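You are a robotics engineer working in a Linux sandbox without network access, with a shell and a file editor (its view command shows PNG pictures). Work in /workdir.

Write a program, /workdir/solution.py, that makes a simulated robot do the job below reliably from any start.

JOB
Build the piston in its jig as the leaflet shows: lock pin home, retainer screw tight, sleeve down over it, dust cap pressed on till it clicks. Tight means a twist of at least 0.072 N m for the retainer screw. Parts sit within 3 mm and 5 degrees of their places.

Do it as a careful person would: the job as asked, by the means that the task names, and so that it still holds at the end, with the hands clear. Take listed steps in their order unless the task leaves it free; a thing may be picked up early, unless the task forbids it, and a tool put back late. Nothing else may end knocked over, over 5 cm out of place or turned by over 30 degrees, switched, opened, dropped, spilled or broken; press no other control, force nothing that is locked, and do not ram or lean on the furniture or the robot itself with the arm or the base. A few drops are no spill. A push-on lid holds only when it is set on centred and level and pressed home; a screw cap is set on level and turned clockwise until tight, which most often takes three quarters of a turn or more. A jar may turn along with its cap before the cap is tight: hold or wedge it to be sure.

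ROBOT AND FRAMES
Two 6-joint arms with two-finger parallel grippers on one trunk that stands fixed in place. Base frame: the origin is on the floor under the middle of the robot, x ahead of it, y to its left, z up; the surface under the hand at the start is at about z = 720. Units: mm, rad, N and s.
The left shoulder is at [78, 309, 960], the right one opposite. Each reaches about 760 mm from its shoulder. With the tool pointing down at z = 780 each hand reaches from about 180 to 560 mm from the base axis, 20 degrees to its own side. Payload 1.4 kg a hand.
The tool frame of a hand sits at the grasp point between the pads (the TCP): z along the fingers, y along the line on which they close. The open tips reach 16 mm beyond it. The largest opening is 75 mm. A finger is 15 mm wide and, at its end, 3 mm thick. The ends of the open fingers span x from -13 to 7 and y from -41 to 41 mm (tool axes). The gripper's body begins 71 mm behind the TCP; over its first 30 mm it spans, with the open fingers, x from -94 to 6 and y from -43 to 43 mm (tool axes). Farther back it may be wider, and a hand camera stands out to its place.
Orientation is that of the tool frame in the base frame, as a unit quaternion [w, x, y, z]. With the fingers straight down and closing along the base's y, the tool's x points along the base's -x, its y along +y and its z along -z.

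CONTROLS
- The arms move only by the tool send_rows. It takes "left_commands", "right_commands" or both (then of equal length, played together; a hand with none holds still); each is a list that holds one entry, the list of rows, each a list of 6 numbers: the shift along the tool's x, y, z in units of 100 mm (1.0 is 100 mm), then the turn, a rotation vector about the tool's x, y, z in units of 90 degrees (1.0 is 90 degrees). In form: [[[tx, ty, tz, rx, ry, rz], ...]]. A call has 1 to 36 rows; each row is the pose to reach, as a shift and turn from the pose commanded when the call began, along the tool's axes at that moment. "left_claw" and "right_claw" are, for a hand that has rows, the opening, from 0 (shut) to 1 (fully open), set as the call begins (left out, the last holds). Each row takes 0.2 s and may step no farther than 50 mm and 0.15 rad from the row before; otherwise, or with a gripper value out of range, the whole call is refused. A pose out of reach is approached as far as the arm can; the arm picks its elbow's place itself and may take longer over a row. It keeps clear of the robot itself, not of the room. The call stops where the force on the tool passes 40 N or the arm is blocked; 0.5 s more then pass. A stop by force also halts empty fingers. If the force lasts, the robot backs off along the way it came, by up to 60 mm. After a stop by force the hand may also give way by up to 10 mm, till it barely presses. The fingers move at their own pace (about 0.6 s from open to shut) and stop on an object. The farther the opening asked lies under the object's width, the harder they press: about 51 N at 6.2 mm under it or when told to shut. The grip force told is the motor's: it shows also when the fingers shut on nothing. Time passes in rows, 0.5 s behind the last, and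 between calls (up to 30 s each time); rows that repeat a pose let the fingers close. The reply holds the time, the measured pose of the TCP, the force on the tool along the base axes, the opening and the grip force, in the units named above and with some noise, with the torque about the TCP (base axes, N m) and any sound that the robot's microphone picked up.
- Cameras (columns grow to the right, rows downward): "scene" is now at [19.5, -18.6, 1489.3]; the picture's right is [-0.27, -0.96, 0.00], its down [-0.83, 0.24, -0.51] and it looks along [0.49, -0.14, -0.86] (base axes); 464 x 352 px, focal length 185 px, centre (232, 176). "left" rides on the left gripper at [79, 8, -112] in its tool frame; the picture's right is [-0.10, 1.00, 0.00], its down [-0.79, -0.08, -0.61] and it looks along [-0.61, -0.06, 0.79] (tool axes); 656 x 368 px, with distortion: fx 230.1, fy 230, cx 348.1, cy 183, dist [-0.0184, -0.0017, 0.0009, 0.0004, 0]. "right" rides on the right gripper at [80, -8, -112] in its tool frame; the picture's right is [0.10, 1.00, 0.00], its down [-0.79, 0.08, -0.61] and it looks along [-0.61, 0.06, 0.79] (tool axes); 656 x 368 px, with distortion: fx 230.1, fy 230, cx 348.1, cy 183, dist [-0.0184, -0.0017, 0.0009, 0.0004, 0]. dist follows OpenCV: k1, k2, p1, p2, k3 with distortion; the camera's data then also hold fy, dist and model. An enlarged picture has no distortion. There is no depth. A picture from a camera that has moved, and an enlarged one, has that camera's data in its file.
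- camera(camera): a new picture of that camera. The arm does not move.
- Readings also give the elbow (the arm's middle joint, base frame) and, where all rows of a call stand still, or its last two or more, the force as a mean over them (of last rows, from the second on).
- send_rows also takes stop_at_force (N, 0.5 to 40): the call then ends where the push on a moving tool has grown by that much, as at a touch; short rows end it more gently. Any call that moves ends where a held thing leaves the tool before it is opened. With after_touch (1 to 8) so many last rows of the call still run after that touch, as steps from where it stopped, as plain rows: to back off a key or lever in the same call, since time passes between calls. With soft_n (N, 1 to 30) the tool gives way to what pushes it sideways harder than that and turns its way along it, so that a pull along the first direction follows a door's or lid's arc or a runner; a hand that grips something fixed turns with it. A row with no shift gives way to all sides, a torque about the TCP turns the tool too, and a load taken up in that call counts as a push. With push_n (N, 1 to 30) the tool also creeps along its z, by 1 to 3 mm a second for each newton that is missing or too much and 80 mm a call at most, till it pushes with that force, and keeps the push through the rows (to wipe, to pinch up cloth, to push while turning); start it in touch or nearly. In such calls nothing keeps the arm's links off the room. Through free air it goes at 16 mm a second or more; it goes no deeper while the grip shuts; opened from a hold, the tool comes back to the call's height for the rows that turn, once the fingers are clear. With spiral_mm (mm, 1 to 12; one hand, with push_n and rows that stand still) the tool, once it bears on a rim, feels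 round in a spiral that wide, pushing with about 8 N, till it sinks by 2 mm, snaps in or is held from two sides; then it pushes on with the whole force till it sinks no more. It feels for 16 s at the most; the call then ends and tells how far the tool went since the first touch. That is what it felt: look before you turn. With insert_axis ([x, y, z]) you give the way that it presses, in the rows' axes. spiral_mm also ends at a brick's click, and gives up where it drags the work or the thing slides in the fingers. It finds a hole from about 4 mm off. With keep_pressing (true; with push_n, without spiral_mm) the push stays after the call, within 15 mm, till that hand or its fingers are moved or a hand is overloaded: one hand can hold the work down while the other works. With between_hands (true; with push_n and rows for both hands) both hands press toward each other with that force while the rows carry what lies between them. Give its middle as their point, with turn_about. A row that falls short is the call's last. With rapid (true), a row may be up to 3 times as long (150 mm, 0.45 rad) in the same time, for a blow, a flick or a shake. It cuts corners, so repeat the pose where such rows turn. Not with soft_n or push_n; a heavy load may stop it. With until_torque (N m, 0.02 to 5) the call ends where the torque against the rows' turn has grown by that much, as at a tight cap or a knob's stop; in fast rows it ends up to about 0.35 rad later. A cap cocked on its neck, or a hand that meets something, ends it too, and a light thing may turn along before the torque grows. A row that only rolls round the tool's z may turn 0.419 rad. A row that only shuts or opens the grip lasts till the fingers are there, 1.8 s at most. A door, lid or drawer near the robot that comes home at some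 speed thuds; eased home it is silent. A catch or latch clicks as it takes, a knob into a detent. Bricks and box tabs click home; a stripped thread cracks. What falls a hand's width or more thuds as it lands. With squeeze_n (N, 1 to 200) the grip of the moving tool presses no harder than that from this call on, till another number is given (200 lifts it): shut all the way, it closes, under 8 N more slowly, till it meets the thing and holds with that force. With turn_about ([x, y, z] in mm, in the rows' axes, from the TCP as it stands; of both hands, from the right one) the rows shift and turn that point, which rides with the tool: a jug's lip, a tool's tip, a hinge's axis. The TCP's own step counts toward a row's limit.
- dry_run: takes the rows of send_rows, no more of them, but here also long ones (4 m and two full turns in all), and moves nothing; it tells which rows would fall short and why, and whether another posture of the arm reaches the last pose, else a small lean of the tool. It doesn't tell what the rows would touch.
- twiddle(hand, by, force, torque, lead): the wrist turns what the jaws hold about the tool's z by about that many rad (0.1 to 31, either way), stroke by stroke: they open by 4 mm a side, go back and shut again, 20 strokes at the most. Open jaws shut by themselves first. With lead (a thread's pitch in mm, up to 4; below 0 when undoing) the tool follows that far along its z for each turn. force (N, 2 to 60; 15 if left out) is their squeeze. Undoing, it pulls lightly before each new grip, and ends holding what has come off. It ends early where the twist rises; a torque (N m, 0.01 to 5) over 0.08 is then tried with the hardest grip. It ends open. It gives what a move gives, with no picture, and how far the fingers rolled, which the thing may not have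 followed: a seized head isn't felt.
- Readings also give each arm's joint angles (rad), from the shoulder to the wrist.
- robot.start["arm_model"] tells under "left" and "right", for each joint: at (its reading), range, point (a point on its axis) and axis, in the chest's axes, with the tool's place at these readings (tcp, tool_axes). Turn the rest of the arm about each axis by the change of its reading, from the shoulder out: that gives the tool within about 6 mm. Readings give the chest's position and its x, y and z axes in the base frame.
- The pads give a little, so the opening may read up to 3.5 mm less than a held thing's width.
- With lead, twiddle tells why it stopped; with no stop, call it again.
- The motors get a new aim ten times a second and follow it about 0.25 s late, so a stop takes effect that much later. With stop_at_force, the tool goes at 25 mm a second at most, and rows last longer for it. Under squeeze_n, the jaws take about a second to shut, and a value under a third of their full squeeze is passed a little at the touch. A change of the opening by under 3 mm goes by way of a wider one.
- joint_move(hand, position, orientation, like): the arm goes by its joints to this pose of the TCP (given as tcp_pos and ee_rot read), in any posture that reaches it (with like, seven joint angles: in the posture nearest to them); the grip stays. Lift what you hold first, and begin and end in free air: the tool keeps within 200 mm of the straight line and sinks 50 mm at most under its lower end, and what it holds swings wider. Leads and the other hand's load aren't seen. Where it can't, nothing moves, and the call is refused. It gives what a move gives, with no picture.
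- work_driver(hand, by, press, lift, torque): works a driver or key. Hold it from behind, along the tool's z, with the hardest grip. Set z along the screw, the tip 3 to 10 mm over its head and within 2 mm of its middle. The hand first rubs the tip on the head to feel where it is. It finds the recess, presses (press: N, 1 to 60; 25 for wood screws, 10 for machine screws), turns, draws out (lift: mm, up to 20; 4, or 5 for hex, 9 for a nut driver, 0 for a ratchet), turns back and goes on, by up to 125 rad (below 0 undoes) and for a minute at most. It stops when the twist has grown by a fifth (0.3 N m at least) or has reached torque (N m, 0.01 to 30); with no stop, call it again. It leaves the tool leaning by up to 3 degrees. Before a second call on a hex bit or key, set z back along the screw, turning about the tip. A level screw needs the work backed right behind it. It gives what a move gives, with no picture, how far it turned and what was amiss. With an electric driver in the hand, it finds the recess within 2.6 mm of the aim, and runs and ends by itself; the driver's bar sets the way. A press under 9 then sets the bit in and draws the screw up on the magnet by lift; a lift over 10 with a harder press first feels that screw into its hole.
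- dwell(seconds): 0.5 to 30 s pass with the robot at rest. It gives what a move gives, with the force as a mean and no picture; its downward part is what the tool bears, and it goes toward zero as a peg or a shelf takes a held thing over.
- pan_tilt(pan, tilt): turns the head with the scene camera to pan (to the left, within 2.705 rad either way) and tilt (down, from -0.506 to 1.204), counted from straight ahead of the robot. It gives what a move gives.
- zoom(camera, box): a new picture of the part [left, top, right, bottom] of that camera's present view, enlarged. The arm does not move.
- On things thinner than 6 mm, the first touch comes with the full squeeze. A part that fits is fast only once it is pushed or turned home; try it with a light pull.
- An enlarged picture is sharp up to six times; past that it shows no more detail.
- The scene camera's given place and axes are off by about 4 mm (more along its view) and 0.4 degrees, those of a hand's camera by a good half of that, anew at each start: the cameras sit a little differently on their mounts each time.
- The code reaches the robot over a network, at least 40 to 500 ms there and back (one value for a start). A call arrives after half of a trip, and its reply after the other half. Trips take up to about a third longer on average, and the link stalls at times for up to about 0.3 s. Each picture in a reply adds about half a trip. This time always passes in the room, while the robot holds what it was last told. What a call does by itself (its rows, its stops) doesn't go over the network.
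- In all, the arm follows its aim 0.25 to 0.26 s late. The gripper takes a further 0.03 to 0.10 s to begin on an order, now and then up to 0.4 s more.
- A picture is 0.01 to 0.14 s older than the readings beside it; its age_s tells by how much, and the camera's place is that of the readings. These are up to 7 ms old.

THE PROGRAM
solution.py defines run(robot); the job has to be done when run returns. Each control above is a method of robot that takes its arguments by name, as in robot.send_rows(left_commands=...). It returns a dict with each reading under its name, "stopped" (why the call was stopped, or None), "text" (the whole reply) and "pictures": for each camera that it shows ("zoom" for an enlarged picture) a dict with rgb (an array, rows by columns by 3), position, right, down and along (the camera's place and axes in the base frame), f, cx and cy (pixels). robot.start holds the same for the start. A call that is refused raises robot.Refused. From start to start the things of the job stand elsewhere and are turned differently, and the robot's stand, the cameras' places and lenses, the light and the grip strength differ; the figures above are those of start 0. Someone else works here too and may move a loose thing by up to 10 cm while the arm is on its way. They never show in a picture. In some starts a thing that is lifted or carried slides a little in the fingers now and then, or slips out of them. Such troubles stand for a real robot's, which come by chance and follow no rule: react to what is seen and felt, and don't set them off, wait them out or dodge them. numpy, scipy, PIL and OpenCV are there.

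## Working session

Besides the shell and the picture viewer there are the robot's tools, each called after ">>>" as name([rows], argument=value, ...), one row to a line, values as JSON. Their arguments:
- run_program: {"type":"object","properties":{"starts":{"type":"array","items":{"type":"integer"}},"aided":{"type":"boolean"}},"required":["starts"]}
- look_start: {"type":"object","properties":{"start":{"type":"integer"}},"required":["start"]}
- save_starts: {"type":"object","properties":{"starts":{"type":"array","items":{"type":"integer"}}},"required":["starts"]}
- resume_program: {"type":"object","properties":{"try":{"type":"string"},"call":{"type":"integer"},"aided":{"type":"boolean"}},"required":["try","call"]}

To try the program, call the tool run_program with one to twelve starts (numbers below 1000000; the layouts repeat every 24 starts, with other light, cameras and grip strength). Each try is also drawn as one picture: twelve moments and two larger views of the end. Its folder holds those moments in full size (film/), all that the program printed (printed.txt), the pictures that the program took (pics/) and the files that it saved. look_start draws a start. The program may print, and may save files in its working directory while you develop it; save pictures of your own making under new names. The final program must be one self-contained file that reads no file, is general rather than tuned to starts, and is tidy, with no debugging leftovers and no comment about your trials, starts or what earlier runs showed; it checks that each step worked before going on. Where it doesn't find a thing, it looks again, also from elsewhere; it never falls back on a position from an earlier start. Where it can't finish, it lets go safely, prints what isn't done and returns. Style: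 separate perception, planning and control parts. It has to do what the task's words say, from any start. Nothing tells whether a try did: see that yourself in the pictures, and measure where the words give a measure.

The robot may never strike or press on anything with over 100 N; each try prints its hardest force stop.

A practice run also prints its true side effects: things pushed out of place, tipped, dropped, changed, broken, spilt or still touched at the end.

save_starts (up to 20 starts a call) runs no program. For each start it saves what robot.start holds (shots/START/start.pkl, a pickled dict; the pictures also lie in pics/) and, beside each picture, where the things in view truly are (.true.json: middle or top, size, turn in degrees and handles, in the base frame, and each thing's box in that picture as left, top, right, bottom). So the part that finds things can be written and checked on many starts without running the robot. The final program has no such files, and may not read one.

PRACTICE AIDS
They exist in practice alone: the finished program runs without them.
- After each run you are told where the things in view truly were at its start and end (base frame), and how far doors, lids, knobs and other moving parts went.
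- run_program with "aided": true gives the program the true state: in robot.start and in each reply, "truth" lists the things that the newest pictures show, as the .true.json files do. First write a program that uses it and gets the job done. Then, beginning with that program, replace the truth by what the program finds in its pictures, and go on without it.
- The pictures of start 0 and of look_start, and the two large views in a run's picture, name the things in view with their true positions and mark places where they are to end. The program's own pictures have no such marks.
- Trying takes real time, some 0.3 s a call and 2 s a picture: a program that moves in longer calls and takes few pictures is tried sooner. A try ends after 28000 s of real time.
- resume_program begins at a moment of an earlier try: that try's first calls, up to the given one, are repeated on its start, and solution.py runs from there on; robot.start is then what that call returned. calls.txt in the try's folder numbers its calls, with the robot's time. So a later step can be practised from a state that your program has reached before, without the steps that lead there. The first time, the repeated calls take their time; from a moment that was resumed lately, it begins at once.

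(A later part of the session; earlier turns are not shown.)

```bash
cd /workdir; sed -n 265,330p src/32_eyes.py; cat src/61_handling.py src/70_job.py
```

```text
        return True

    def views_of(self, arms, point, radius):
        """Views of a ball near the jig from the hands that can be set true on the jig."""
        views = [self.look(arm, point, radius) for arm in arms if self.set_true(arm, point)]
        if not views:
            raise Trouble("no camera makes out the jig")
        for view in views:
            view.screens = self.screens()
        return views

    def follow_stack(self, name, views):
        """Refines the place of the stack, which has some play in the jig, on one of its parts."""
        if name != "jig":
            shape, T = self.bench.shapes[name], self.bench.poses[name]
            starts = [T] + [start for view in views for start in slide(view, shape, T[None], 5, True)]
            fits = [Fit(views, shape, start, belief(T, np.array([1.5, 1.5, 0.3]), 0.005)) for start in starts]
            fit = max(fits, key=lambda f: f.edges + 0.03 * (f is fits[0]))
            if fit.edges > 0.4 and fit.seen > 0.15:
                self.bench.shift_stack((fit.pose - T)[:3, 3] * [1, 1, 0])
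                for view in views:
                    view.screens = self.screens()
            return fit

    def inspect(self, arms, part):
        """Measures a part that is believed to be at or near its seat; forgets its place if it is not there."""
        kind = KINDS[part.name]
        views = self.views_of(arms, place(self.bench.poses[part.name], part.shown), min(kind.radius, 35) + 10)
        self.follow_stack(part.on, views)
        return self.fit_at_seat(part, views)

    def fit_at_seat(self, part, views):
        """Tells apart whether a part is home, stands before its seat or, if it is small, has toppled there."""
        kind, T, seat = KINDS[part.name], self.bench.poses[part.name], self.bench.seat(part)
        home = seat @ spin(Z, bearing((inv(seat) @ T)[:3, 0]))
        starts = np.array([T, home, part.before(home, part.short)])
        starts = [*starts, *(start for view in views for start in slide(view, kind.shape, starts, 8)[:2])]
        for upset in kind.upsets if kind.radius < 10 else []:
            toppled = shift((seat[2, 3] - TABLE) * Z) @ kind.lying(upset, seat[:3, 3], kind.headings(upset))
            starts += [start for view in views for start in slide(view, kind.shape, toppled, 18, True)[:3]]
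        fits = [Fit(views, kind.shape, start, belief(start, 1.5, 0.04), WIDE) for start in starts]
        leans = np.array([angle_between(fit.pose[:3, 2], seat[:3, 2]) for fit in fits])
        fit = fits[np.argmax(merits(fits) - 0.5 * np.minimum(leans, 0.1))]
        if fit.score > 0.22:
            self.bench.poses[part.name] = fit.pose
        else:
            del self.bench.poses[part.name]
        return fit

    def gauge_stack(self, arms):
        """Gives where the screw's seat is now."""
        self.follow_stack("retainer", self.views_of(arms, self.bench.seat(PARTS["screw"])[:3, 3], 30))
        return shift(self.bench.seat(PARTS["screw"])[:3, 3])

    def measure(self, arm, observers, part):
        """Measures where a held part is, and the thing that it goes onto, from two sides."""
        T, kind = arm.tool @ arm.grip, KINDS[part.name]
        size = min(kind.radius, 45)
        views = self.views_of([arm, *observers], place(T, part.tip + unit(kind.middle - part.tip) * 0.5 * size), size + 16)
        self.follow_stack(part.on, views)
        fit = self.fit_load(arm, views, 1.5, 0.04)
        if fit.edges < 0.3:
            raise Trouble(f"the {part.name} is not to be seen in the hand")
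        arm.grip = inv(arm.tool) @ fit.pose
class Handling:
    """Picks parts up and lays them down."""

    SIGHTS = (50, 65, 80, 95, GraspPlanner.LIFT)
    TIPS = 12 * Z

    def __init__(self, cell):
        self.cell, self.bench, self.eyes, self.planner = cell, cell.bench, cell.eyes, cell.planner
        self.move, self.origin = None, None

    def fetch(self, part):
        """Ends with the part in a hand that can seat it; gives that hand's move."""
        for _ in range(7):
            move = self.approach(part)
            self.pick_up(move)
            if move.seats:
                return move
            self.lay_down(move, move.goal)
            if move.topples:
                self.eyes.forget(move.part.name)
        raise Trouble(f"the {part.name} does not come to lie so that it can be taken")

    def approach(self, part):
        """Chooses a move and looks at its part from above, until the look bears the choice out."""
        for _ in range(5):
            if part.name not in self.bench.poses:
                self.cell.search(part.name)
            move = self.cell.grasps.choose(part)
            arm, name = move.arm, move.part.name
            believed = move.tool_on(self.bench.poses[name])
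            self.hover(arm, believed, move.opening)
            if not self.eyes.examine(arm, name):
                self.eyes.forget(name)
                self.cell.search(name)
                continue
            change = untwist(inv(believed) @ move.tool_on(self.bench.poses[name]))
            if norm(change[:3]) < 12 and norm(change[3:]) < 6 * DEG:
                return move
        raise Trouble(f"the {part.name} is not to be found")

    def hover(self, arm, T, least):
        """Brings a hand over the pose T, with the jaws wide open for a free view if there is room for that."""
        self.cell.park(arm.other)
        above = arm.model.solve(np.array([raised(T, height) for height in self.SIGHTS]))
        opening = OPEN if self.planner.clearance(arm, above[:-1], OPEN).max() > 7 else least
        if abs(arm.width - opening) > 3:
            arm.set_jaws(opening)
        self.cell.go(arm, above[np.minimum(self.planner.clearance(arm, above), 7).argmax()])

    def reach_in(self, move, T):
        """Brings the open fingers round a part; where a straight move misses, one joint alone carries them in."""
        arm, hold = move.arm, move.hold
        way = unit(T[:3, 3] - raised(T, 1)[:3, 3])
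        lead, rate = arm.lead_joint(self.TIPS, way)
        arc = arm.reach_for(T) - np.outer(np.linspace(0, 13, 7), np.eye(6)[lead] * rate)
        room, blocked = self.planner.clearance(arm, arc, extra=NO_BALLS, alone=True), 0
        for attempt in range(7):
            if attempt:
                arm.line(raised(T, 14), 40)
            if attempt and room.min() > -0.3 and room[-1] > 4:
                arm.line_up(T, self.TIPS, way, 13, (hold.leeway / 2, 2 * DEG))
                arm.advance(T, self.TIPS, way, -3, free=True)
            else:
                arm.line(raised(T, 1), 30)
            for _ in range(2):
                if arm.behind(T, self.TIPS, way) > 1:
                    arm.advance(T, self.TIPS, way, -0.3)
            left = arm.behind(T, self.TIPS, way)
            miss = place(T, self.TIPS) - place(arm.tool, self.TIPS) - np.clip(left, 0, hold.grounded) * way
            if norm(miss) < hold.leeway * (1 + 0.12 * attempt):
                return
            blocked += left > hold.grounded + hold.leeway + 1.5
            if blocked == 3:
                break
        raise Trouble(f"the fingers do not get round the {move.part.name}")

    def pick_up(self, move):
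        arm, name = move.arm, move.part.name
        T = move.tool_on(self.bench.poses[name])
        arm.line(raised(T, GraspPlanner.LIFT), opening=move.opening)
        arm.line(raised(T, 12), 40)
        self.eyes.refine(arm, name)
        T = move.tool_on(self.bench.poses[name])
        self.reach_in(move, T)
        arm.set_jaws(0, squeeze_n=move.part.squeeze)
        if not -4.5 < arm.width - move.hold.width < 2.5:
            self.let_go(arm, move.opening)
            raise Trouble(f"the fingers did not shut on the {name} as they should")
        del self.bench.poses[name]
        self.move, self.origin = move, T @ inv(move.grasp)
        grip = inv(arm.tool) @ self.origin
        arm.load, arm.grip = name, shift(-place(grip @ move.grasp, self.TIPS) * Y) @ grip
        arm.line(shift(GraspPlanner.LIFT * Z) @ arm.tool, 40, False)
        self.eyes.check_grip(arm)

    def let_go(self, arm, opening):
        """Opens the fingers and draws them away from what they held."""
        arm.relax()
        if arm.load:
            self.bench.poses[arm.load] = arm.tool @ arm.grip
        arm.load = None
        arm.set_jaws(opening)
        arm.line(raised(arm.tool, GraspPlanner.LIFT + 10), 40, False)

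    def lay_down(self, move, goal):
        arm, grasps = move.arm, self.cell.grasps
        self.cell.go(arm, arm.reach_for(shift(grasps.LIFT * Z) @ grasps.letting_go(move, goal)), 150)
        self.eyes.check_grip(arm)
        arm.line(shift(-Z) @ grasps.letting_go(move, goal), 30, False)
        self.let_go(arm, min(move.opening, move.hold.width + 18))
        self.bench.poses[move.part.name] = goal

    def free_hands(self):
        """Puts back what a hand holds, and draws the hands away from the things; gives where a lost part fell."""
        fell = None
        for arm in self.cell.arms:
            arm.reserved = []
            if arm.load and arm.is_empty:
                fell = place(arm.tool @ arm.grip, KINDS[arm.load].middle)
                self.eyes.last_seen[arm.load] = np.r_[fell[:2], TABLE]
                arm.load = None
            if arm.load and self.planner.clearance(arm, arm.posture)[0] > -1:
                self.lay_down(self.move, self.origin)
            elif arm.load or self.planner.clearance(arm, arm.posture)[0] < 5:
                self.let_go(arm, arm.width + 12 * bool(arm.load or not arm.is_empty))
        return fell
# ======================================================================================================
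# The job
# ======================================================================================================

class Job:
    """Mounts the parts one after the other, and looks after each try whether it worked."""

    TRIES = 8

    def __init__(self, robot):
        self.cell = Cell(robot)
        self.bench, self.eyes = self.cell.bench, self.cell.eyes
        self.handling = Handling(self.cell)
        self.troubles = (Trouble, robot.Refused)
        self.screw_is_tight = False
        self.finishes = {"pin": self.push_pin, "screw": self.tighten_screw, "cap": self.press_cap}

    def mount(self, part):
        upset = False
        for arm in self.cell.arms:
            arm.clicked = False
        for _ in range(self.TRIES):
            try:
                if upset:
                    self.recover(part)
                upset = False
                if self.work_on(part):
                    self.bench.mount(part)
                    return
            except self.troubles as trouble:
                print(f"{part.name}: {trouble}")
                self.cell.grasps.failures += [(arm, arm.posture) for arm in self.cell.arms]
                upset = True
        raise Trouble(f"the {part.name} is not home after {self.TRIES} tries")

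    def work_on(self, part):
        """Does what is still to be done for a part; gives whether it is then home."""
        finish = self.finishes.get(part.name)
        if not (self.bench.has_entered(part) if finish else self.bench.is_home(part)):
            move = self.handling.fetch(part)
            arms = Insertion(self.cell, move).carry_out()
            self.handling.let_go(move.arm, move.hold.width + 10)
            self.eyes.inspect(arms, part)
        if finish and not (self.bench.has_entered(part) and finish(part)):
            return False
        return self.bench.is_home(part)

    def recover(self, part):
        """Frees the hands, and looks at the seat if the part may be there; elsewhere it has to be looked for."""
        fell, seat = self.handling.free_hands(), self.bench.seat(part)
        if fell is not None and norm(np.cross(fell - seat[:3, 3], seat[:3, 2])) < 25:
            self.bench.poses[part.name] = seat
        if self.bench.misfit(part)[1] < 25 and self.bench.misfit(part)[0] < part.entry + 20:
            self.look_at(part, [])
        else:
            self.eyes.forget(part.name)

    def look_at(self, part, arms):
        """Measures a part at its seat with the given hands, where they are, and with the others from the side."""
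        target = place(self.bench.poses[part.name], part.shown / 2)
        for arm in [arm for arm in self.cell.arms if arm not in arms]:
            arms = arms + self.cell.watch(arm, target, [part.name, part.on])
        self.eyes.inspect(arms, part)

    def push_pin(self, part):
        if not self.bench.is_home(part):
            self.look_at(part, [push_home(self.cell, part, 5, 2.5)])
        return True

    def tighten_screw(self, part):
        if not self.screw_is_tight:
            arm = Tightening(self.cell).carry_out()
            self.screw_is_tight = True
            self.look_at(part, [arm])
        return True

    def press_cap(self, part):
        if not any(arm.clicked for arm in self.cell.arms):
            self.look_at(part, [push_home(self.cell, part, 22, 8)])
        return any(arm.clicked for arm in self.cell.arms)

    def withdraw(self):
        """Leaves the bench with empty hands."""
        for step in (self.handling.free_hands, self.handling.free_hands, self.cell.park_both):
            try:
                step()
            except self.troubles as trouble:
                print(f"While drawing the hands back: {trouble}")


def run(robot):
    job = Job(robot)
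    try:
        job.cell.wake()
        for part in PARTS.values():
            job.mount(part)
    except job.troubles as trouble:
        print(f"Giving up: {trouble}")
    job.withdraw()
    missing = [name for name in PARTS if name not in job.bench.mounted]
    print(f"Not done: {', '.join(missing)}" if missing else "The piston is built.")
```

```bash
cd /workdir; cat src/62_fitting.py; cat dev/harness.py dev/e3.py dev/e4.py; cat dev/p.sh; cat build.py
```

```text
class Insertion:
    """Sets the part that a hand holds into its seat, up to where the fingers have to let go."""

    GAP = 5.5

    def __init__(self, cell, move):
        self.cell, self.arm, self.part = cell, move.arm, move.part
        self.turn = inv(cell.bench.seat(move.part)) @ move.goal
        self.way = move.goal[:3, :3] @ move.part.inward
        self.observers = []

    def tool_at(self, distance):
        return self.part.before(self.cell.bench.seat(self.part) @ self.turn, distance) @ inv(self.arm.grip)

    @property
    def tip(self):
        return place(self.arm.grip, self.part.tip)

    @property
    def short(self):
        return self.part.let_go_at(self.arm.grip)

    @property
    def left(self):
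        """How far the part still has to go."""
        return self.arm.behind(self.tool_at(0), self.tip, self.way)

    @property
    def aside(self):
        """How far its tip is beside the seat's axis."""
        return norm(np.cross(place(self.tool_at(0), self.tip) - place(self.arm.tool, self.tip), self.way))

    def has_entered(self):
        entry = self.part.entry
        return self.left < max(entry - min(2, entry / 4), min(self.short + 1.2, entry - 0.3)) and self.aside < 3 + entry / 20

    def measure(self):
        cell, arm = self.cell, self.arm
        cell.eyes.measure(arm, self.observers, self.part)
        if cell.planner.clearance(arm, arm.reach_for(self.tool_at(self.short)), extra=NO_BALLS, alone=True)[0] < -1.5:
            raise Trouble(f"the {self.part.name} has turned too far in the fingers")
        if self.short > self.part.entry - 0.7 and not self.has_entered():
            raise Trouble(f"the {self.part.name} sits too deep in the fingers")

    def carry_out(self):
        """Gives the hands that then see the part."""
        cell, arm, part = self.cell, self.arm, self.part
        if not self.has_entered():
            cell.go(arm, arm.reach_for(self.tool_at(part.entry + 14)), 150)
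        for attempt in range(7):
            if attempt % 2 == 0:
                arm.reserved = [arm.reach_for(self.tool_at(part.short))]
                self.observers = cell.watch(arm.other, place(self.tool_at(part.entry + 3), self.tip), [part.on])
                arm.reserved = []
            if not self.has_entered():
                self.enter()
            if self.work_in():
                return [arm, *self.observers]
            self.withdraw()
        raise Trouble(f"the {part.name} does not go in")

    def work_in(self):
        """Feeds the part on as long as it is seen to be on its way in; gives whether the fingers may let go."""
        arm, part = self.arm, self.part
        hopeful = self.has_entered()
        for _ in range(3):
            before = self.left
            if hopeful:
                arm.feed(self.tool_at(self.short), self.tip, self.way, part.force)
            stuck = hopeful and self.left > max(before - 0.5, self.short + 1)
            arm.relax()
            self.measure()
            if self.left < self.short + part.slack and (self.has_entered() or self.aside < part.tolerance[0]):
                return True
            hopeful = self.has_entered() or self.left < part.entry + 1.5 and self.aside < 2.5 * part.tolerance[0]
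            if stuck or not hopeful:
                break
        return False

    def enter(self):
        arm, part = self.arm, self.part
        for content in (1, 1.4, 1.8, 2.2):
            self.measure()
            if not arm.line_up(self.tool_at(max(part.entry - 0.7, self.short)), self.tip, self.way, self.GAP, part.tolerance, content):
                break
        for beyond in (1.0, 3.0):
            if not self.has_entered():
                arm.advance(self.tool_at(max(part.entry - 4, self.short)), self.tip, self.way, beyond)

    def withdraw(self):
        arm, part = self.arm, self.part
        if self.left < part.entry - 4:
            arm.feed(self.tool_at(part.entry - 4), self.tip, -self.way, part.force, enough=3.0)
        arm.relax()
        arm.line(self.tool_at(part.entry + self.GAP + 4), 30, False)


def push_home(cell, part, limit, beyond):
    """Pushes a part into its seat with shut fingers, with up to that force or till it clicks; gives the hand."""
    now = cell.bench.poses[part.name]
    seat = now @ shift(part.inward * cell.bench.misfit(part)[0])
    move = cell.grasps.choose_push(part, seat)
    arm, way, tips = move.arm, seat[:3, :3] @ part.inward, place(inv(move.grasp), part.shown)
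    cell.park(arm.other)
    arm.set_jaws(0, squeeze_n=25)
    cell.go(arm, arm.reach_for(part.before(now, 12) @ move.grasp), 150)
    cell.eyes.set_true(arm)
    arm.line_up(now @ move.grasp, tips, way, 8, (1.2, 2 * DEG))
    arm.feed(part.before(seat, -beyond) @ move.grasp, tips, way, limit, 6.0, until_click=True)
    arm.relax()
    arm.line(part.before(seat, 25) @ move.grasp, 40, False)
    return arm


class Tightening:
    """Turns the screw home with the fingertips, stroke by stroke; they slide on its head before harm is done."""

    SQUEEZE, OPENING = 46, 21.0
    FREE_TWIST, TIGHT_TWIST = 0.06, 0.06

    def __init__(self, cell):
        self.cell = cell
        self.seat = shift(cell.bench.seat(PARTS["screw"])[:3, 3])
        self.axis = cell.bench.poses["jig"][:3, 3]
        self.arm, long = cell.grasps.choose_stroke(self.seat, cell.arms, 14)
        short = cell.grasps.choose_stroke(self.seat, [self.arm], 6)[1]
        self.long, self.short = inv(self.seat) @ long, inv(self.seat) @ short
        self.drift = np.zeros(3)

    def carry_out(self):
        """Gives the hand, once three of the last four strokes have met the twist of a tight screw."""
        cell, arm = self.cell, self.arm
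        cell.park(arm.other)
        arm.set_jaws(self.OPENING)
        cell.go(arm, arm.reach_for(shift(25 * Z) @ self.seat @ self.long[0]), 150)
        stroke, free, tight, missed = self.long, [self.FREE_TWIST] * 2, [], 0
        arm.line(shift(7 * Z) @ self.seat @ stroke[0], 40)
        for _ in range(60):
            self.seat = cell.eyes.gauge_stack([arm])
            met = self.turn(stroke)
            missed = missed + 1 if met is None else 0
            if met is not None:
                tight.append(met > np.median(free) + self.TIGHT_TWIST)
                free += [met] * (not tight[-1])
            if missed == 3 or sum(tight[-4:]) >= 3:
                break
            stroke = self.short if missed or any(tight[-2:]) else self.long
            self.hover_to(self.seat @ stroke[0])
        arm.line(shift(30 * Z) @ arm.tool, 40, False)
        if sum(tight[-4:]) < 3:
            raise Trouble("the screw does not come tight")
        return arm

    def hover_to(self, T):
        """Takes the open fingers round the screw's head to just over a pose."""
        now, axis = self.arm.tool, self.seat[:3, 3]
        poses = between(now, T, 12)
        tips = place(inv(T), axis)
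        poses[:, :3, 3] = axis + 5 * Z - poses[:, :3, :3] @ tips
        self.arm.follow(self.arm.reach_for(poses), 280)

    def turn(self, stroke):
        """One stroke, which ends on the jig's axis. Gives the twist at its end, or None if the fingers lost the head."""
        arm, poses, level = self.arm, self.seat @ stroke, np.array([1, 1, 0])
        tips = place(inv(poses[0]), self.seat[:3, 3])
        arm.line_up(poses[0], tips, -Z, 4, (1.2, 3 * DEG))
        for beyond in (0.8, 1.5):
            if arm.behind(poses[0], tips, -Z) > 1.2:
                arm.advance(poses[0], tips, -Z, beyond)
        share = np.arange(len(poses))[:, None] / (len(self.long) - 1)
        way = (self.axis - self.seat[:3, 3]) * level - self.drift
        met = None
        with contextlib.suppress(Stopped):
            arm.set_jaws(0, squeeze_n=self.SQUEEZE)
            if 6.2 < arm.width < 9.8:
                ways = arm.follow(arm.reach_for(shift(share * way) @ poses), 220, False, press=-2 * Z)
                self.drift += 0.4 * (place(arm.tool, tips) - self.axis) * level * (stroke is self.long)
                met = -arm.twist_felt(tips, ways) if arm.width > 5.5 else None
        arm.set_jaws(self.OPENING)
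        return met
# ---- dev harness ----
import pickle,os,time,traceback,re
from PIL import Image
np.set_printoptions(precision=2,suppress=True,linewidth=170)
CAP=3200
import builtins
LOGF=[None]
def print(*a,**k):
    k.pop('flush',None); k.pop('file',None)
    if LOGF[0] is None: return builtins.print(*a,**k)
    builtins.print(*a,file=LOGF[0],flush=True,**k)
    t=' '.join(str(x) for x in a)
    if re.match(r'(rod|pin|seal|retainer|screw|sleeve|cap): |FAILED|MOUNTED|TIME UP|While|Traceback',t): builtins.print('[%d]'%PX.n,t[:150],flush=True)
class TimeUp(BaseException): pass
class Proxy:
    def __init__(s,robot): s.r=robot; s.start=robot.start; s.n=0; s.Refused=robot.Refused; s.truth={}; s.clock=0
    def __getattr__(s,k):
        if k.startswith('__'): raise AttributeError(k)
        def f(**a):
            out=getattr(s.r,k)(**a); s.n+=1; s.clock=out.get('clock',s.clock); s.last=out
            for t in out.get('truth') or []:
                o=s.truth.get(t['name']); s.truth[t['name']]=t
                if o and 'driver' in t['name'] and {k:v for k,v in o.items() if k!='box'}!={k:v for k,v in t.items() if k!='box'}: print('   [reply %d] DRIVER'%s.n,{k:v for k,v in t.items() if k!='box'})
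            if out.get('stopped') or out.get('heard') or 'out of reach' in out.get('text',''): print('   [reply %d]'%s.n,str(out.get('stopped'))[:110],'heard',out.get('heard'),'out of reach' in out.get('text',''),flush=True)
            if s.clock>CAP: raise TimeUp()
            return out
        return f
def plain(o,memo):
    if isinstance(o,Proxy): return ('proxy',)
    if isinstance(o,View): return ('view',o.rgb,o.focal,o.centre+.5,o.pose)
    for n,k in KINDS.items():
        if o is k.shape: return ('shape',n)
    if isinstance(o,dict): return ('dict',{k:plain(v,memo) for k,v in o.items()})
    if isinstance(o,(list,tuple)): return ('list' if isinstance(o,list) else 'tuple',[plain(v,memo) for v in o])
    if type(o).__name__ in globals() and hasattr(o,'__dict__') and type(o).__name__!='Rotation':
        if id(o) in memo: return ('ref',id(o))
        memo[id(o)]=1; return ('obj',type(o).__name__,id(o),plain(vars(o),memo))
    return ('raw',o)
def unplain(p,memo,proxy):
    k=p[0]
    if k=='proxy': return proxy
    if k=='view': return View(*p[1:])
    if k=='shape': return KINDS[p[1]].shape
    if k=='dict': return {a:unplain(b,memo,proxy) for a,b in p[1].items()}
    if k in('list','tuple'): return (list if k=='list' else tuple)(unplain(v,memo,proxy) for v in p[1])
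    if k=='ref': return memo[p[1]]
    if k=='obj':
        o=memo[p[2]]=object.__new__(globals()[p[1]]); vars(o).update(unplain(p[3],memo,proxy)); return o
    return p[1]
def save(label,job):
    pickle.dump((PX.n,plain(job,{})),open('ck_%s.pkl'%label,'wb')); print('== checkpoint',label,'call',PX.n,'t %.0f cpu %.0f'%(PX.clock,time.process_time()))
def restore(path):
    PX.n,p=pickle.load(open(path,'rb')); return unplain(p,{},PX)
def proxy(robot):
    global PX; PX=Proxy(robot); return PX
NV=[0]
def keep(view,things,label):
    NV[0]+=1; os.makedirs('v',exist_ok=True)
    pickle.dump(dict(rgb=view.rgb,f=view.focal,c=view.centre+.5,pose=view.pose,screens=plain(view.screens,{}),things=plain(list(things),{})),open('v/%03d_c%d_%s.pkl'%(NV[0],PX.n,label),'wb'))
_Fit=Fit.__init__
def wrap_method(cls,name,after):
    f=getattr(cls,name)
    def g(*a,**k):
        r=f(*a,**k); after(r,*a,**k); return r
    setattr(cls,name,g)
def sd(info):
    return np.sqrt(np.diag(np.linalg.inv(info+1e-6*np.eye(6))))*np.repeat([1,1/DEG],3)
def show(T): return untwist(T)*np.repeat([1,1/DEG],3)
def log(*a): print('[%d %.0fs]'%(PX.n,PX.clock),*a,flush=True)
def before_method(cls,name,before):
    f=getattr(cls,name)
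    def g(*a,**k):
        before(*a,**k); return f(*a,**k)
    setattr(cls,name,g)
LOOKS=[]
def instrument(views=True):
    wrap_method(Eyes,'look',lambda v,e,arm,*a: LOOKS.append((v,arm.side)))
    def flush(e,names,label,last=4):
        if views:
            for v,side in LOOKS[-last:]:
                th=[(e.bench.shapes[n],e.bench.poses[n]) for n in names if n in e.bench.poses]+[(e.bench.shapes[a.load],a.tool@a.grip) for a in e.arms if a.load]
                keep(v,th,label+'_'+side[0])
        LOOKS.clear()
    globals()['flush']=flush
    f0=Eyes.examine; s0=settle_on; SC=[]
    def so(*a,**k):
        r=s0(*a,**k); SC.append(round(r.score,2) if r else None); return r
    globals()['settle_on']=so
    def examine(e,arm,name,**a):
        T=e.bench.poses[name]; t=arm.tool; SC.clear(); r=f0(e,arm,name,**a); U=e.bench.poses[name]
        log('examine',name,arm.side,a or '',r and round(r.score,2),'at',e.bench.middle(name),U[:3,2],'moved',place(U,KINDS[name].middle)-place(T,KINDS[name].middle),'turn',rotation_vector(U[:3,:3]@T[:3,:3].T)/DEG,'dz %.1f'%(arm.tool-t)[2,3],'scores',np.array(SC))
        LOOKS[-1][0].pose=arm.camera; flush(e,[name],('st_' if a else 'ex_')+name,1); return r
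    Eyes.examine=examine
    def ins(r,e,arms,part):
        log('inspect',part.name,'score %.2f edges %.2f worst %.2f col %.2f'%(r.score,r.edges,r.worst,r.colour),show(inv(e.bench.seat(part))@r.pose),'misfit',e.bench.misfit(part)*[1,1,1/DEG]); flush(e,['jig',part.name],'done_'+part.name)
    wrap_method(Eyes,'gauge_stack',lambda r,e,arms: flush(e,['retainer'],'gauge',1))
    r0=Eyes.refine
    def refine(e,arm,name):
        T=e.bench.poses[name]; t=arm.tool; r=r0(e,arm,name); U=e.bench.poses[name]
        log('refine',name,'score %.2f seen %.2f'%(r.score,r.seen),'moved',place(U,KINDS[name].middle)-place(T,KINDS[name].middle),'turn',rotation_vector(U[:3,:3]@T[:3,:3].T)/DEG,'dz %.1f'%(arm.tool-t)[2,3])
        LOOKS[-1][0].pose=arm.camera; flush(e,[name],'rf_'+name,1); return r
    Eyes.refine=refine
    TW={}
    def tf(r,arm,p,ways):
        mz=(arm.moment+np.cross(-arm.tool[:3,:3]@p/1000,arm.force))[2]; TW.update(mz=mz,tw=-2*r-mz,w=arm.width,end=place(arm.tool,p))
    wrap_method(Arm,'twist_felt',tf)
    def tn(r,t,stroke):
        log('stroke',len(stroke),'met',r and round(r,3),*(['Mz %.3f tw %.3f w %.1f'%(TW['mz'],TW['tw'],TW['w']),'end',TW['end']-[*t.axis[:2],t.seat[2,3]]] if TW else []),'seat',t.seat[:2,3]-t.axis[:2]); TW.clear()
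    wrap_method(Tightening,'turn',tn)
    wrap_method(Eyes,'likely_poses',lambda r,e,v,n: (log('likely',n,[place(T,KINDS[n].middle).round().tolist() for T in r[:5]]),keep(v,[(e.bench.shapes[n],T) for T in r[:3]],'likely_'+n)))
    wrap_method(Eyes,'pick_out',lambda r,e,v,n: PX.clock>20 and (log('pick_out',n,*([e.bench.middle(n).round(),e.bench.poses[n][:3,2]] if n in e.bench.poses else [None])),keep(v,[(e.bench.shapes[n],e.bench.poses[n])] if n in e.bench.poses else [],'search_'+n)))
    wrap_method(Eyes,'survey',lambda r,e: log('survey',{n:e.bench.middle(n).round().tolist() for n in KINDS if n in e.bench.poses}))
    wrap_method(GraspPlanner,'choose_stroke',lambda r,g,*a: log('choose_stroke',r[0].side,len(r[1]),'tilt %d'%round(np.arccos(-r[1][0][2,2])/DEG)))
    wrap_method(Eyes,'inspect',ins)
    wrap_method(GraspPlanner,'choose_push',lambda m,g,part,seat: log('push',m.arm.side,'cost %.1f'%m.cost,'z',(seat@m.grasp)[:3,2],'y',(seat@m.grasp)[:3,1],'lever',g.leverage((seat@m.grasp)[None],seat)))
    def fl(fit,e,arm,views,*a):
        log('  load',arm.load,len(views),'edges',np.array([Fit.judge(v,e.bench.shapes[arm.load],fit.pose)[0] for v in views]),'change',show(fit.pose@inv(arm.tool@arm.grip))[3:],place(fit.pose,PARTS[arm.load].tip)-place(arm.tool@arm.grip,PARTS[arm.load].tip),'w %.1f'%arm.width)
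    wrap_method(Eyes,'fit_load',fl)
    wrap_method(Eyes,'follow_stack',lambda fit,e,name,views,*a,**k: fit and log('  seated',name,'edges',np.array([Fit.judge(v,e.bench.shapes[name],fit.pose)[0] for v in views]),'at',place(inv(e.bench.poses['jig']),fit.pose[:3,3]),'axis',(fit.pose[:3,2]@e.bench.poses['jig'][:3,:3])/DEG))
    wrap_method(Eyes,'register',lambda fit,e,arm,v: log('  reg',arm.side,'%.2f'%fit.edges,show(inv(e.bench.poses['jig'])@fit.pose)))
    wrap_method(Eyes,'check_grip',lambda r,e,arm: flush(e,[],'grip_'+arm.load,1))
    def me(r,e,arm,obs,part):
        flush(e,['jig',part.on],'me_'+part.name); T=inv(e.bench.seat(part))@arm.tool@arm.grip
        log('measure',part.name,'tip',place(T,part.tip)-part.tip,'axis',T[:2,2]/DEG,'spin %.1f'%(bearing(T[:3,0])/DEG))
    wrap_method(Eyes,'measure',me)
    wrap_method(Arm,'line_up',lambda r,arm,T,p,way,gap,tol,*a: log('line_up',r,'lead',arm.lead_joint(p,way)[0],'miss',arm.miss(T,p,way,gap,tol)[0]))
    wrap_method(Arm,'advance',lambda r,arm,T,p,way,*a,**k: log('advance',a,'off',place(arm.tool,p)-place(T,p),'rot',rotation_vector(arm.tool[:3,:3]@T[:3,:3].T)/DEG))
    wrap_method(Arm,'line',lambda r,arm,T,*a,**k: log('line',arm.side[0],'off',(arm.tool-T)[:3,3],'rot',rotation_vector(arm.tool[:3,:3]@T[:3,:3].T)/DEG))
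    wrap_method(Arm,'set_jaws',lambda r,arm,o,**k: log('jaws',arm.side[0],o,'->',arm.width))
    def ch(m,g,part):
        part=m.part; r=(m,m.seats); d=lambda T:'tilt %d slope %d'%(np.arccos(-T[2,2])/DEG*np.sign(-T[2,0]),abs(np.arcsin(T[2,1]))/DEG)
        log('choose',part.name,m.arm.side,'hold',part.holds.index(m.hold),'seat' if r[1] else 'TOPPLE' if m.topples else 'LAY','cost %.1f'%m.cost,'spare %d skew %d'%(m.opening-m.hold.width,m.skew/DEG),d(m.tool_on(g.bench.poses[part.name])),'|',d(m.goal@m.grasp))
    wrap_method(GraspPlanner,'choose',ch)
    wrap_method(Arm,'lean',lambda r,arm,T,p,F,*a,**k: log('  lean F %.1f'%norm(F),'off',place(arm.tool,p)-place(T,p),'rot',rotation_vector(arm.tool[:3,:3]@T[:3,:3].T)/DEG,'read',arm.force))
    wrap_method(Arm,'feed',lambda r,arm,T,p,way,*a,**k: log('feed',r,'left %.1f'%arm.behind(T,p,way)))
    def nl(arm,goal,ways):
        import sys
        with open('lag.txt','a') as f: f.write(' '.join([arm.side,sys._getframe(2).f_code.co_name]+['%.5f'%x for x in np.r_[arm.q,arm.aim,ways,goal-arm.posture,arm.droop,arm.band]])+'\n')
    before_method(Arm,'note_lag',nl)
START=int(os.getcwd().split('start')[-1]) if 'start' in os.getcwd() else -1
def dev_run(robot,ck=None,only=None):
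    LOGF[0]=open('log.txt','w'); px=proxy(robot); job=Job(px)
    if ck:
        c=restore(ck); job.cell=c; job.bench=c.bench; job.eyes=c.eyes; job.handling=Handling(c)
    instrument(); t0=time.time()
    try:
        if not ck: job.cell.wake(); save('woken',job.cell)
        for part in PARTS.values():
            if part.name in job.bench.mounted or only and part.name not in only: continue
            try: job.mount(part)
            except job.troubles as t:
                print('FAILED',part.name,t); break
            save(part.name,job.cell); print('== real %.0f'%(time.time()-t0))
        job.withdraw()
    except TimeUp: print('TIME UP')
    except Exception: print(traceback.format_exc()); builtins.print(traceback.format_exc()[-900:])
    print('MOUNTED',job.bench.mounted,'t %.0f'%PX.clock)
def run(robot):
    dev_run(robot)
START=int(os.getcwd().split('start')[-1]) if 'start' in os.getcwd() else -1
# part: (angle from upright or None, where)
DROPS={1:{'seal':(140,'way'),'screw':(None,'way'),'cap':(150,'way')},
       10:{'rod':(None,'board'),'retainer':(140,'way'),'sleeve':(70,'way')},
       4:{'pin':(None,'board'),'retainer':(10,'board'),'sleeve':(165,'way')},
       2:{'seal':(10,'board'),'screw':(None,'plate'),'cap':(10,'plate')}}
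def test_drop(job,move,angle,where):
    cell=job.cell; arm=move.arm; b=job.bench; part=move.part; kind=KINDS[part.name]; rng=np.random.default_rng(START+len(part.name))
    a=place(job.handling.origin,kind.middle); j=b.poses['jig'][:3,3]; best=None
    for k in range(60):
        if where=='way': spot=a+(j-a)*rng.uniform(.15,.55)+rng.normal(0,15+k,3)
        elif where=='board': spot=place(b.poses['board'],[rng.uniform(-90,90),rng.choice([-1,1])*(45+0.2*min(kind.radius,40)),0])
        else: spot=place(b.poses['jig'],[rng.uniform(-55,20),np.sign(a[1]-j[1])*(65+(0.2*kind.radius if kind.radius>15 else -12)),0])
        spot[2]=TABLE+kind.radius+45+k*1.5
        n=1500; R=Rotation.random(n,random_state=k).as_matrix() if angle is not None else rotation(np.outer(rng.uniform(-3,3,n),Z)+rng.normal(0,.2,(n,3)))@(arm.tool@arm.grip)[:3,:3]
        P=frame(R,spot)@shift(-kind.middle); q=arm.model.solve(P@inv(arm.grip),1)
        err=abs(np.arccos(P[:,2,2])/DEG-angle) if angle is not None else np.zeros(n)
        ok=(arm.kinematics.slack(q)>.15)&(err<12+k/2)
        if ok.any():
            q=q[ok]; good=cell.planner.clearance(arm,q)>18
            if good.any(): q=q[good]; best=q[norm((q-arm.posture)*LEVERS,axis=1).argmin()]; break
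    if best is None: log('no drop pose'); return
    cell.go(arm,best,150); T=arm.tool@arm.grip
    log('TEST DROP',part.name,place(T,kind.middle),'axis',T[:3,2])
    job.eyes.last_seen[part.name]=np.r_[place(T,kind.middle)[:2],TABLE]; arm.load=None; arm.set_jaws(OPEN)
    raise Trouble('test drop')
def dev_run(robot,ck=None,only=None,drops={}):
    LOGF[0]=open('log.txt','w'); px=proxy(robot); job=Job(px); drops=dict(drops)
    if ck:
        c=restore(ck); job.cell=c; job.bench=c.bench; job.eyes=c.eyes; job.handling=Handling(c)
    instrument(); t0=time.time()
    f0=Handling.fetch
    def fetch(h,part):
        m=f0(h,part)
        if part.name in drops: test_drop(job,m,*drops.pop(part.name))
        return m
    Handling.fetch=fetch
    wrap_method(Eyes,'examine',lambda r,e,arm,name,**k: k and log('   truth',[(t['name'],t.get('middle'),t.get('turn')) for t in PX.truth.values() if name in t['name']]))
    try:
        if not ck: job.cell.wake(); save('woken',job.cell)
        failed=False
        for part in PARTS.values():
            if part.name in job.bench.mounted or only and part.name not in only: continue
            if failed:
                if part.name not in drops: continue
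                for k in range(4):
                    try:
                        if k: job.recover(part)
                        m=job.handling.fetch(part); log('FETCHED',part.name); job.handling.lay_down(m,job.handling.origin); break
                    except job.troubles as t: print(part.name,t)
                continue
            try: job.mount(part)
            except job.troubles as t:
                print('FAILED',part.name,t); failed=True; job.withdraw(); continue
            save(part.name,job.cell); print('== real %.0f'%(time.time()-t0))
        job.withdraw()
    except TimeUp: print('TIME UP')
    except Exception: traceback.print_exc(file=__import__('sys').stdout)
    print('MOUNTED',job.bench.mounted,'t %.0f'%PX.clock)
def run(robot):
    dev_run(robot,drops=DROPS.get(START,{}))
#!/bin/bash
# p.sh run [from [to]] : filtered log
d=$(ls -d /workdir/runs/$1* | head -1); f=$d/log.txt; [ -f $f ] || f=$d/printed.txt
grep -v -E "  reg |  load |  seated|mean force|joints allow a turn about the tool's z of:|stops so far:" $f | sed -E "s/ \[['\"].*$//" | awk -v a=${2:-0} -v b=${3:-99999} '{ if (match($0,/^\[[0-9]+ /)) n=substr($0,2,RLENGTH-2)+0; if (n>=a && n<=b) print }' | grep -v -E "${X:-NOTHING}" | cut -c1-${W:-170}
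"""python3 build.py [devscript]  -> solution.py (src/*.py joined; a dev script is appended if given)"""
import glob,sys
text="\n\n\n".join(open(f).read().strip("\n") for f in sorted(glob.glob('/workdir/src/*.py')))+"\n"
open('/workdir/dev/lib.py','w').write(text)
if len(sys.argv)>1 and sys.argv[1]=='lib': sys.exit()
for f in sys.argv[1:]: text+="\n\n"+open(f).read()
open('/workdir/solution.py','w').write(text)
print(len(text.splitlines()),'lines')
```

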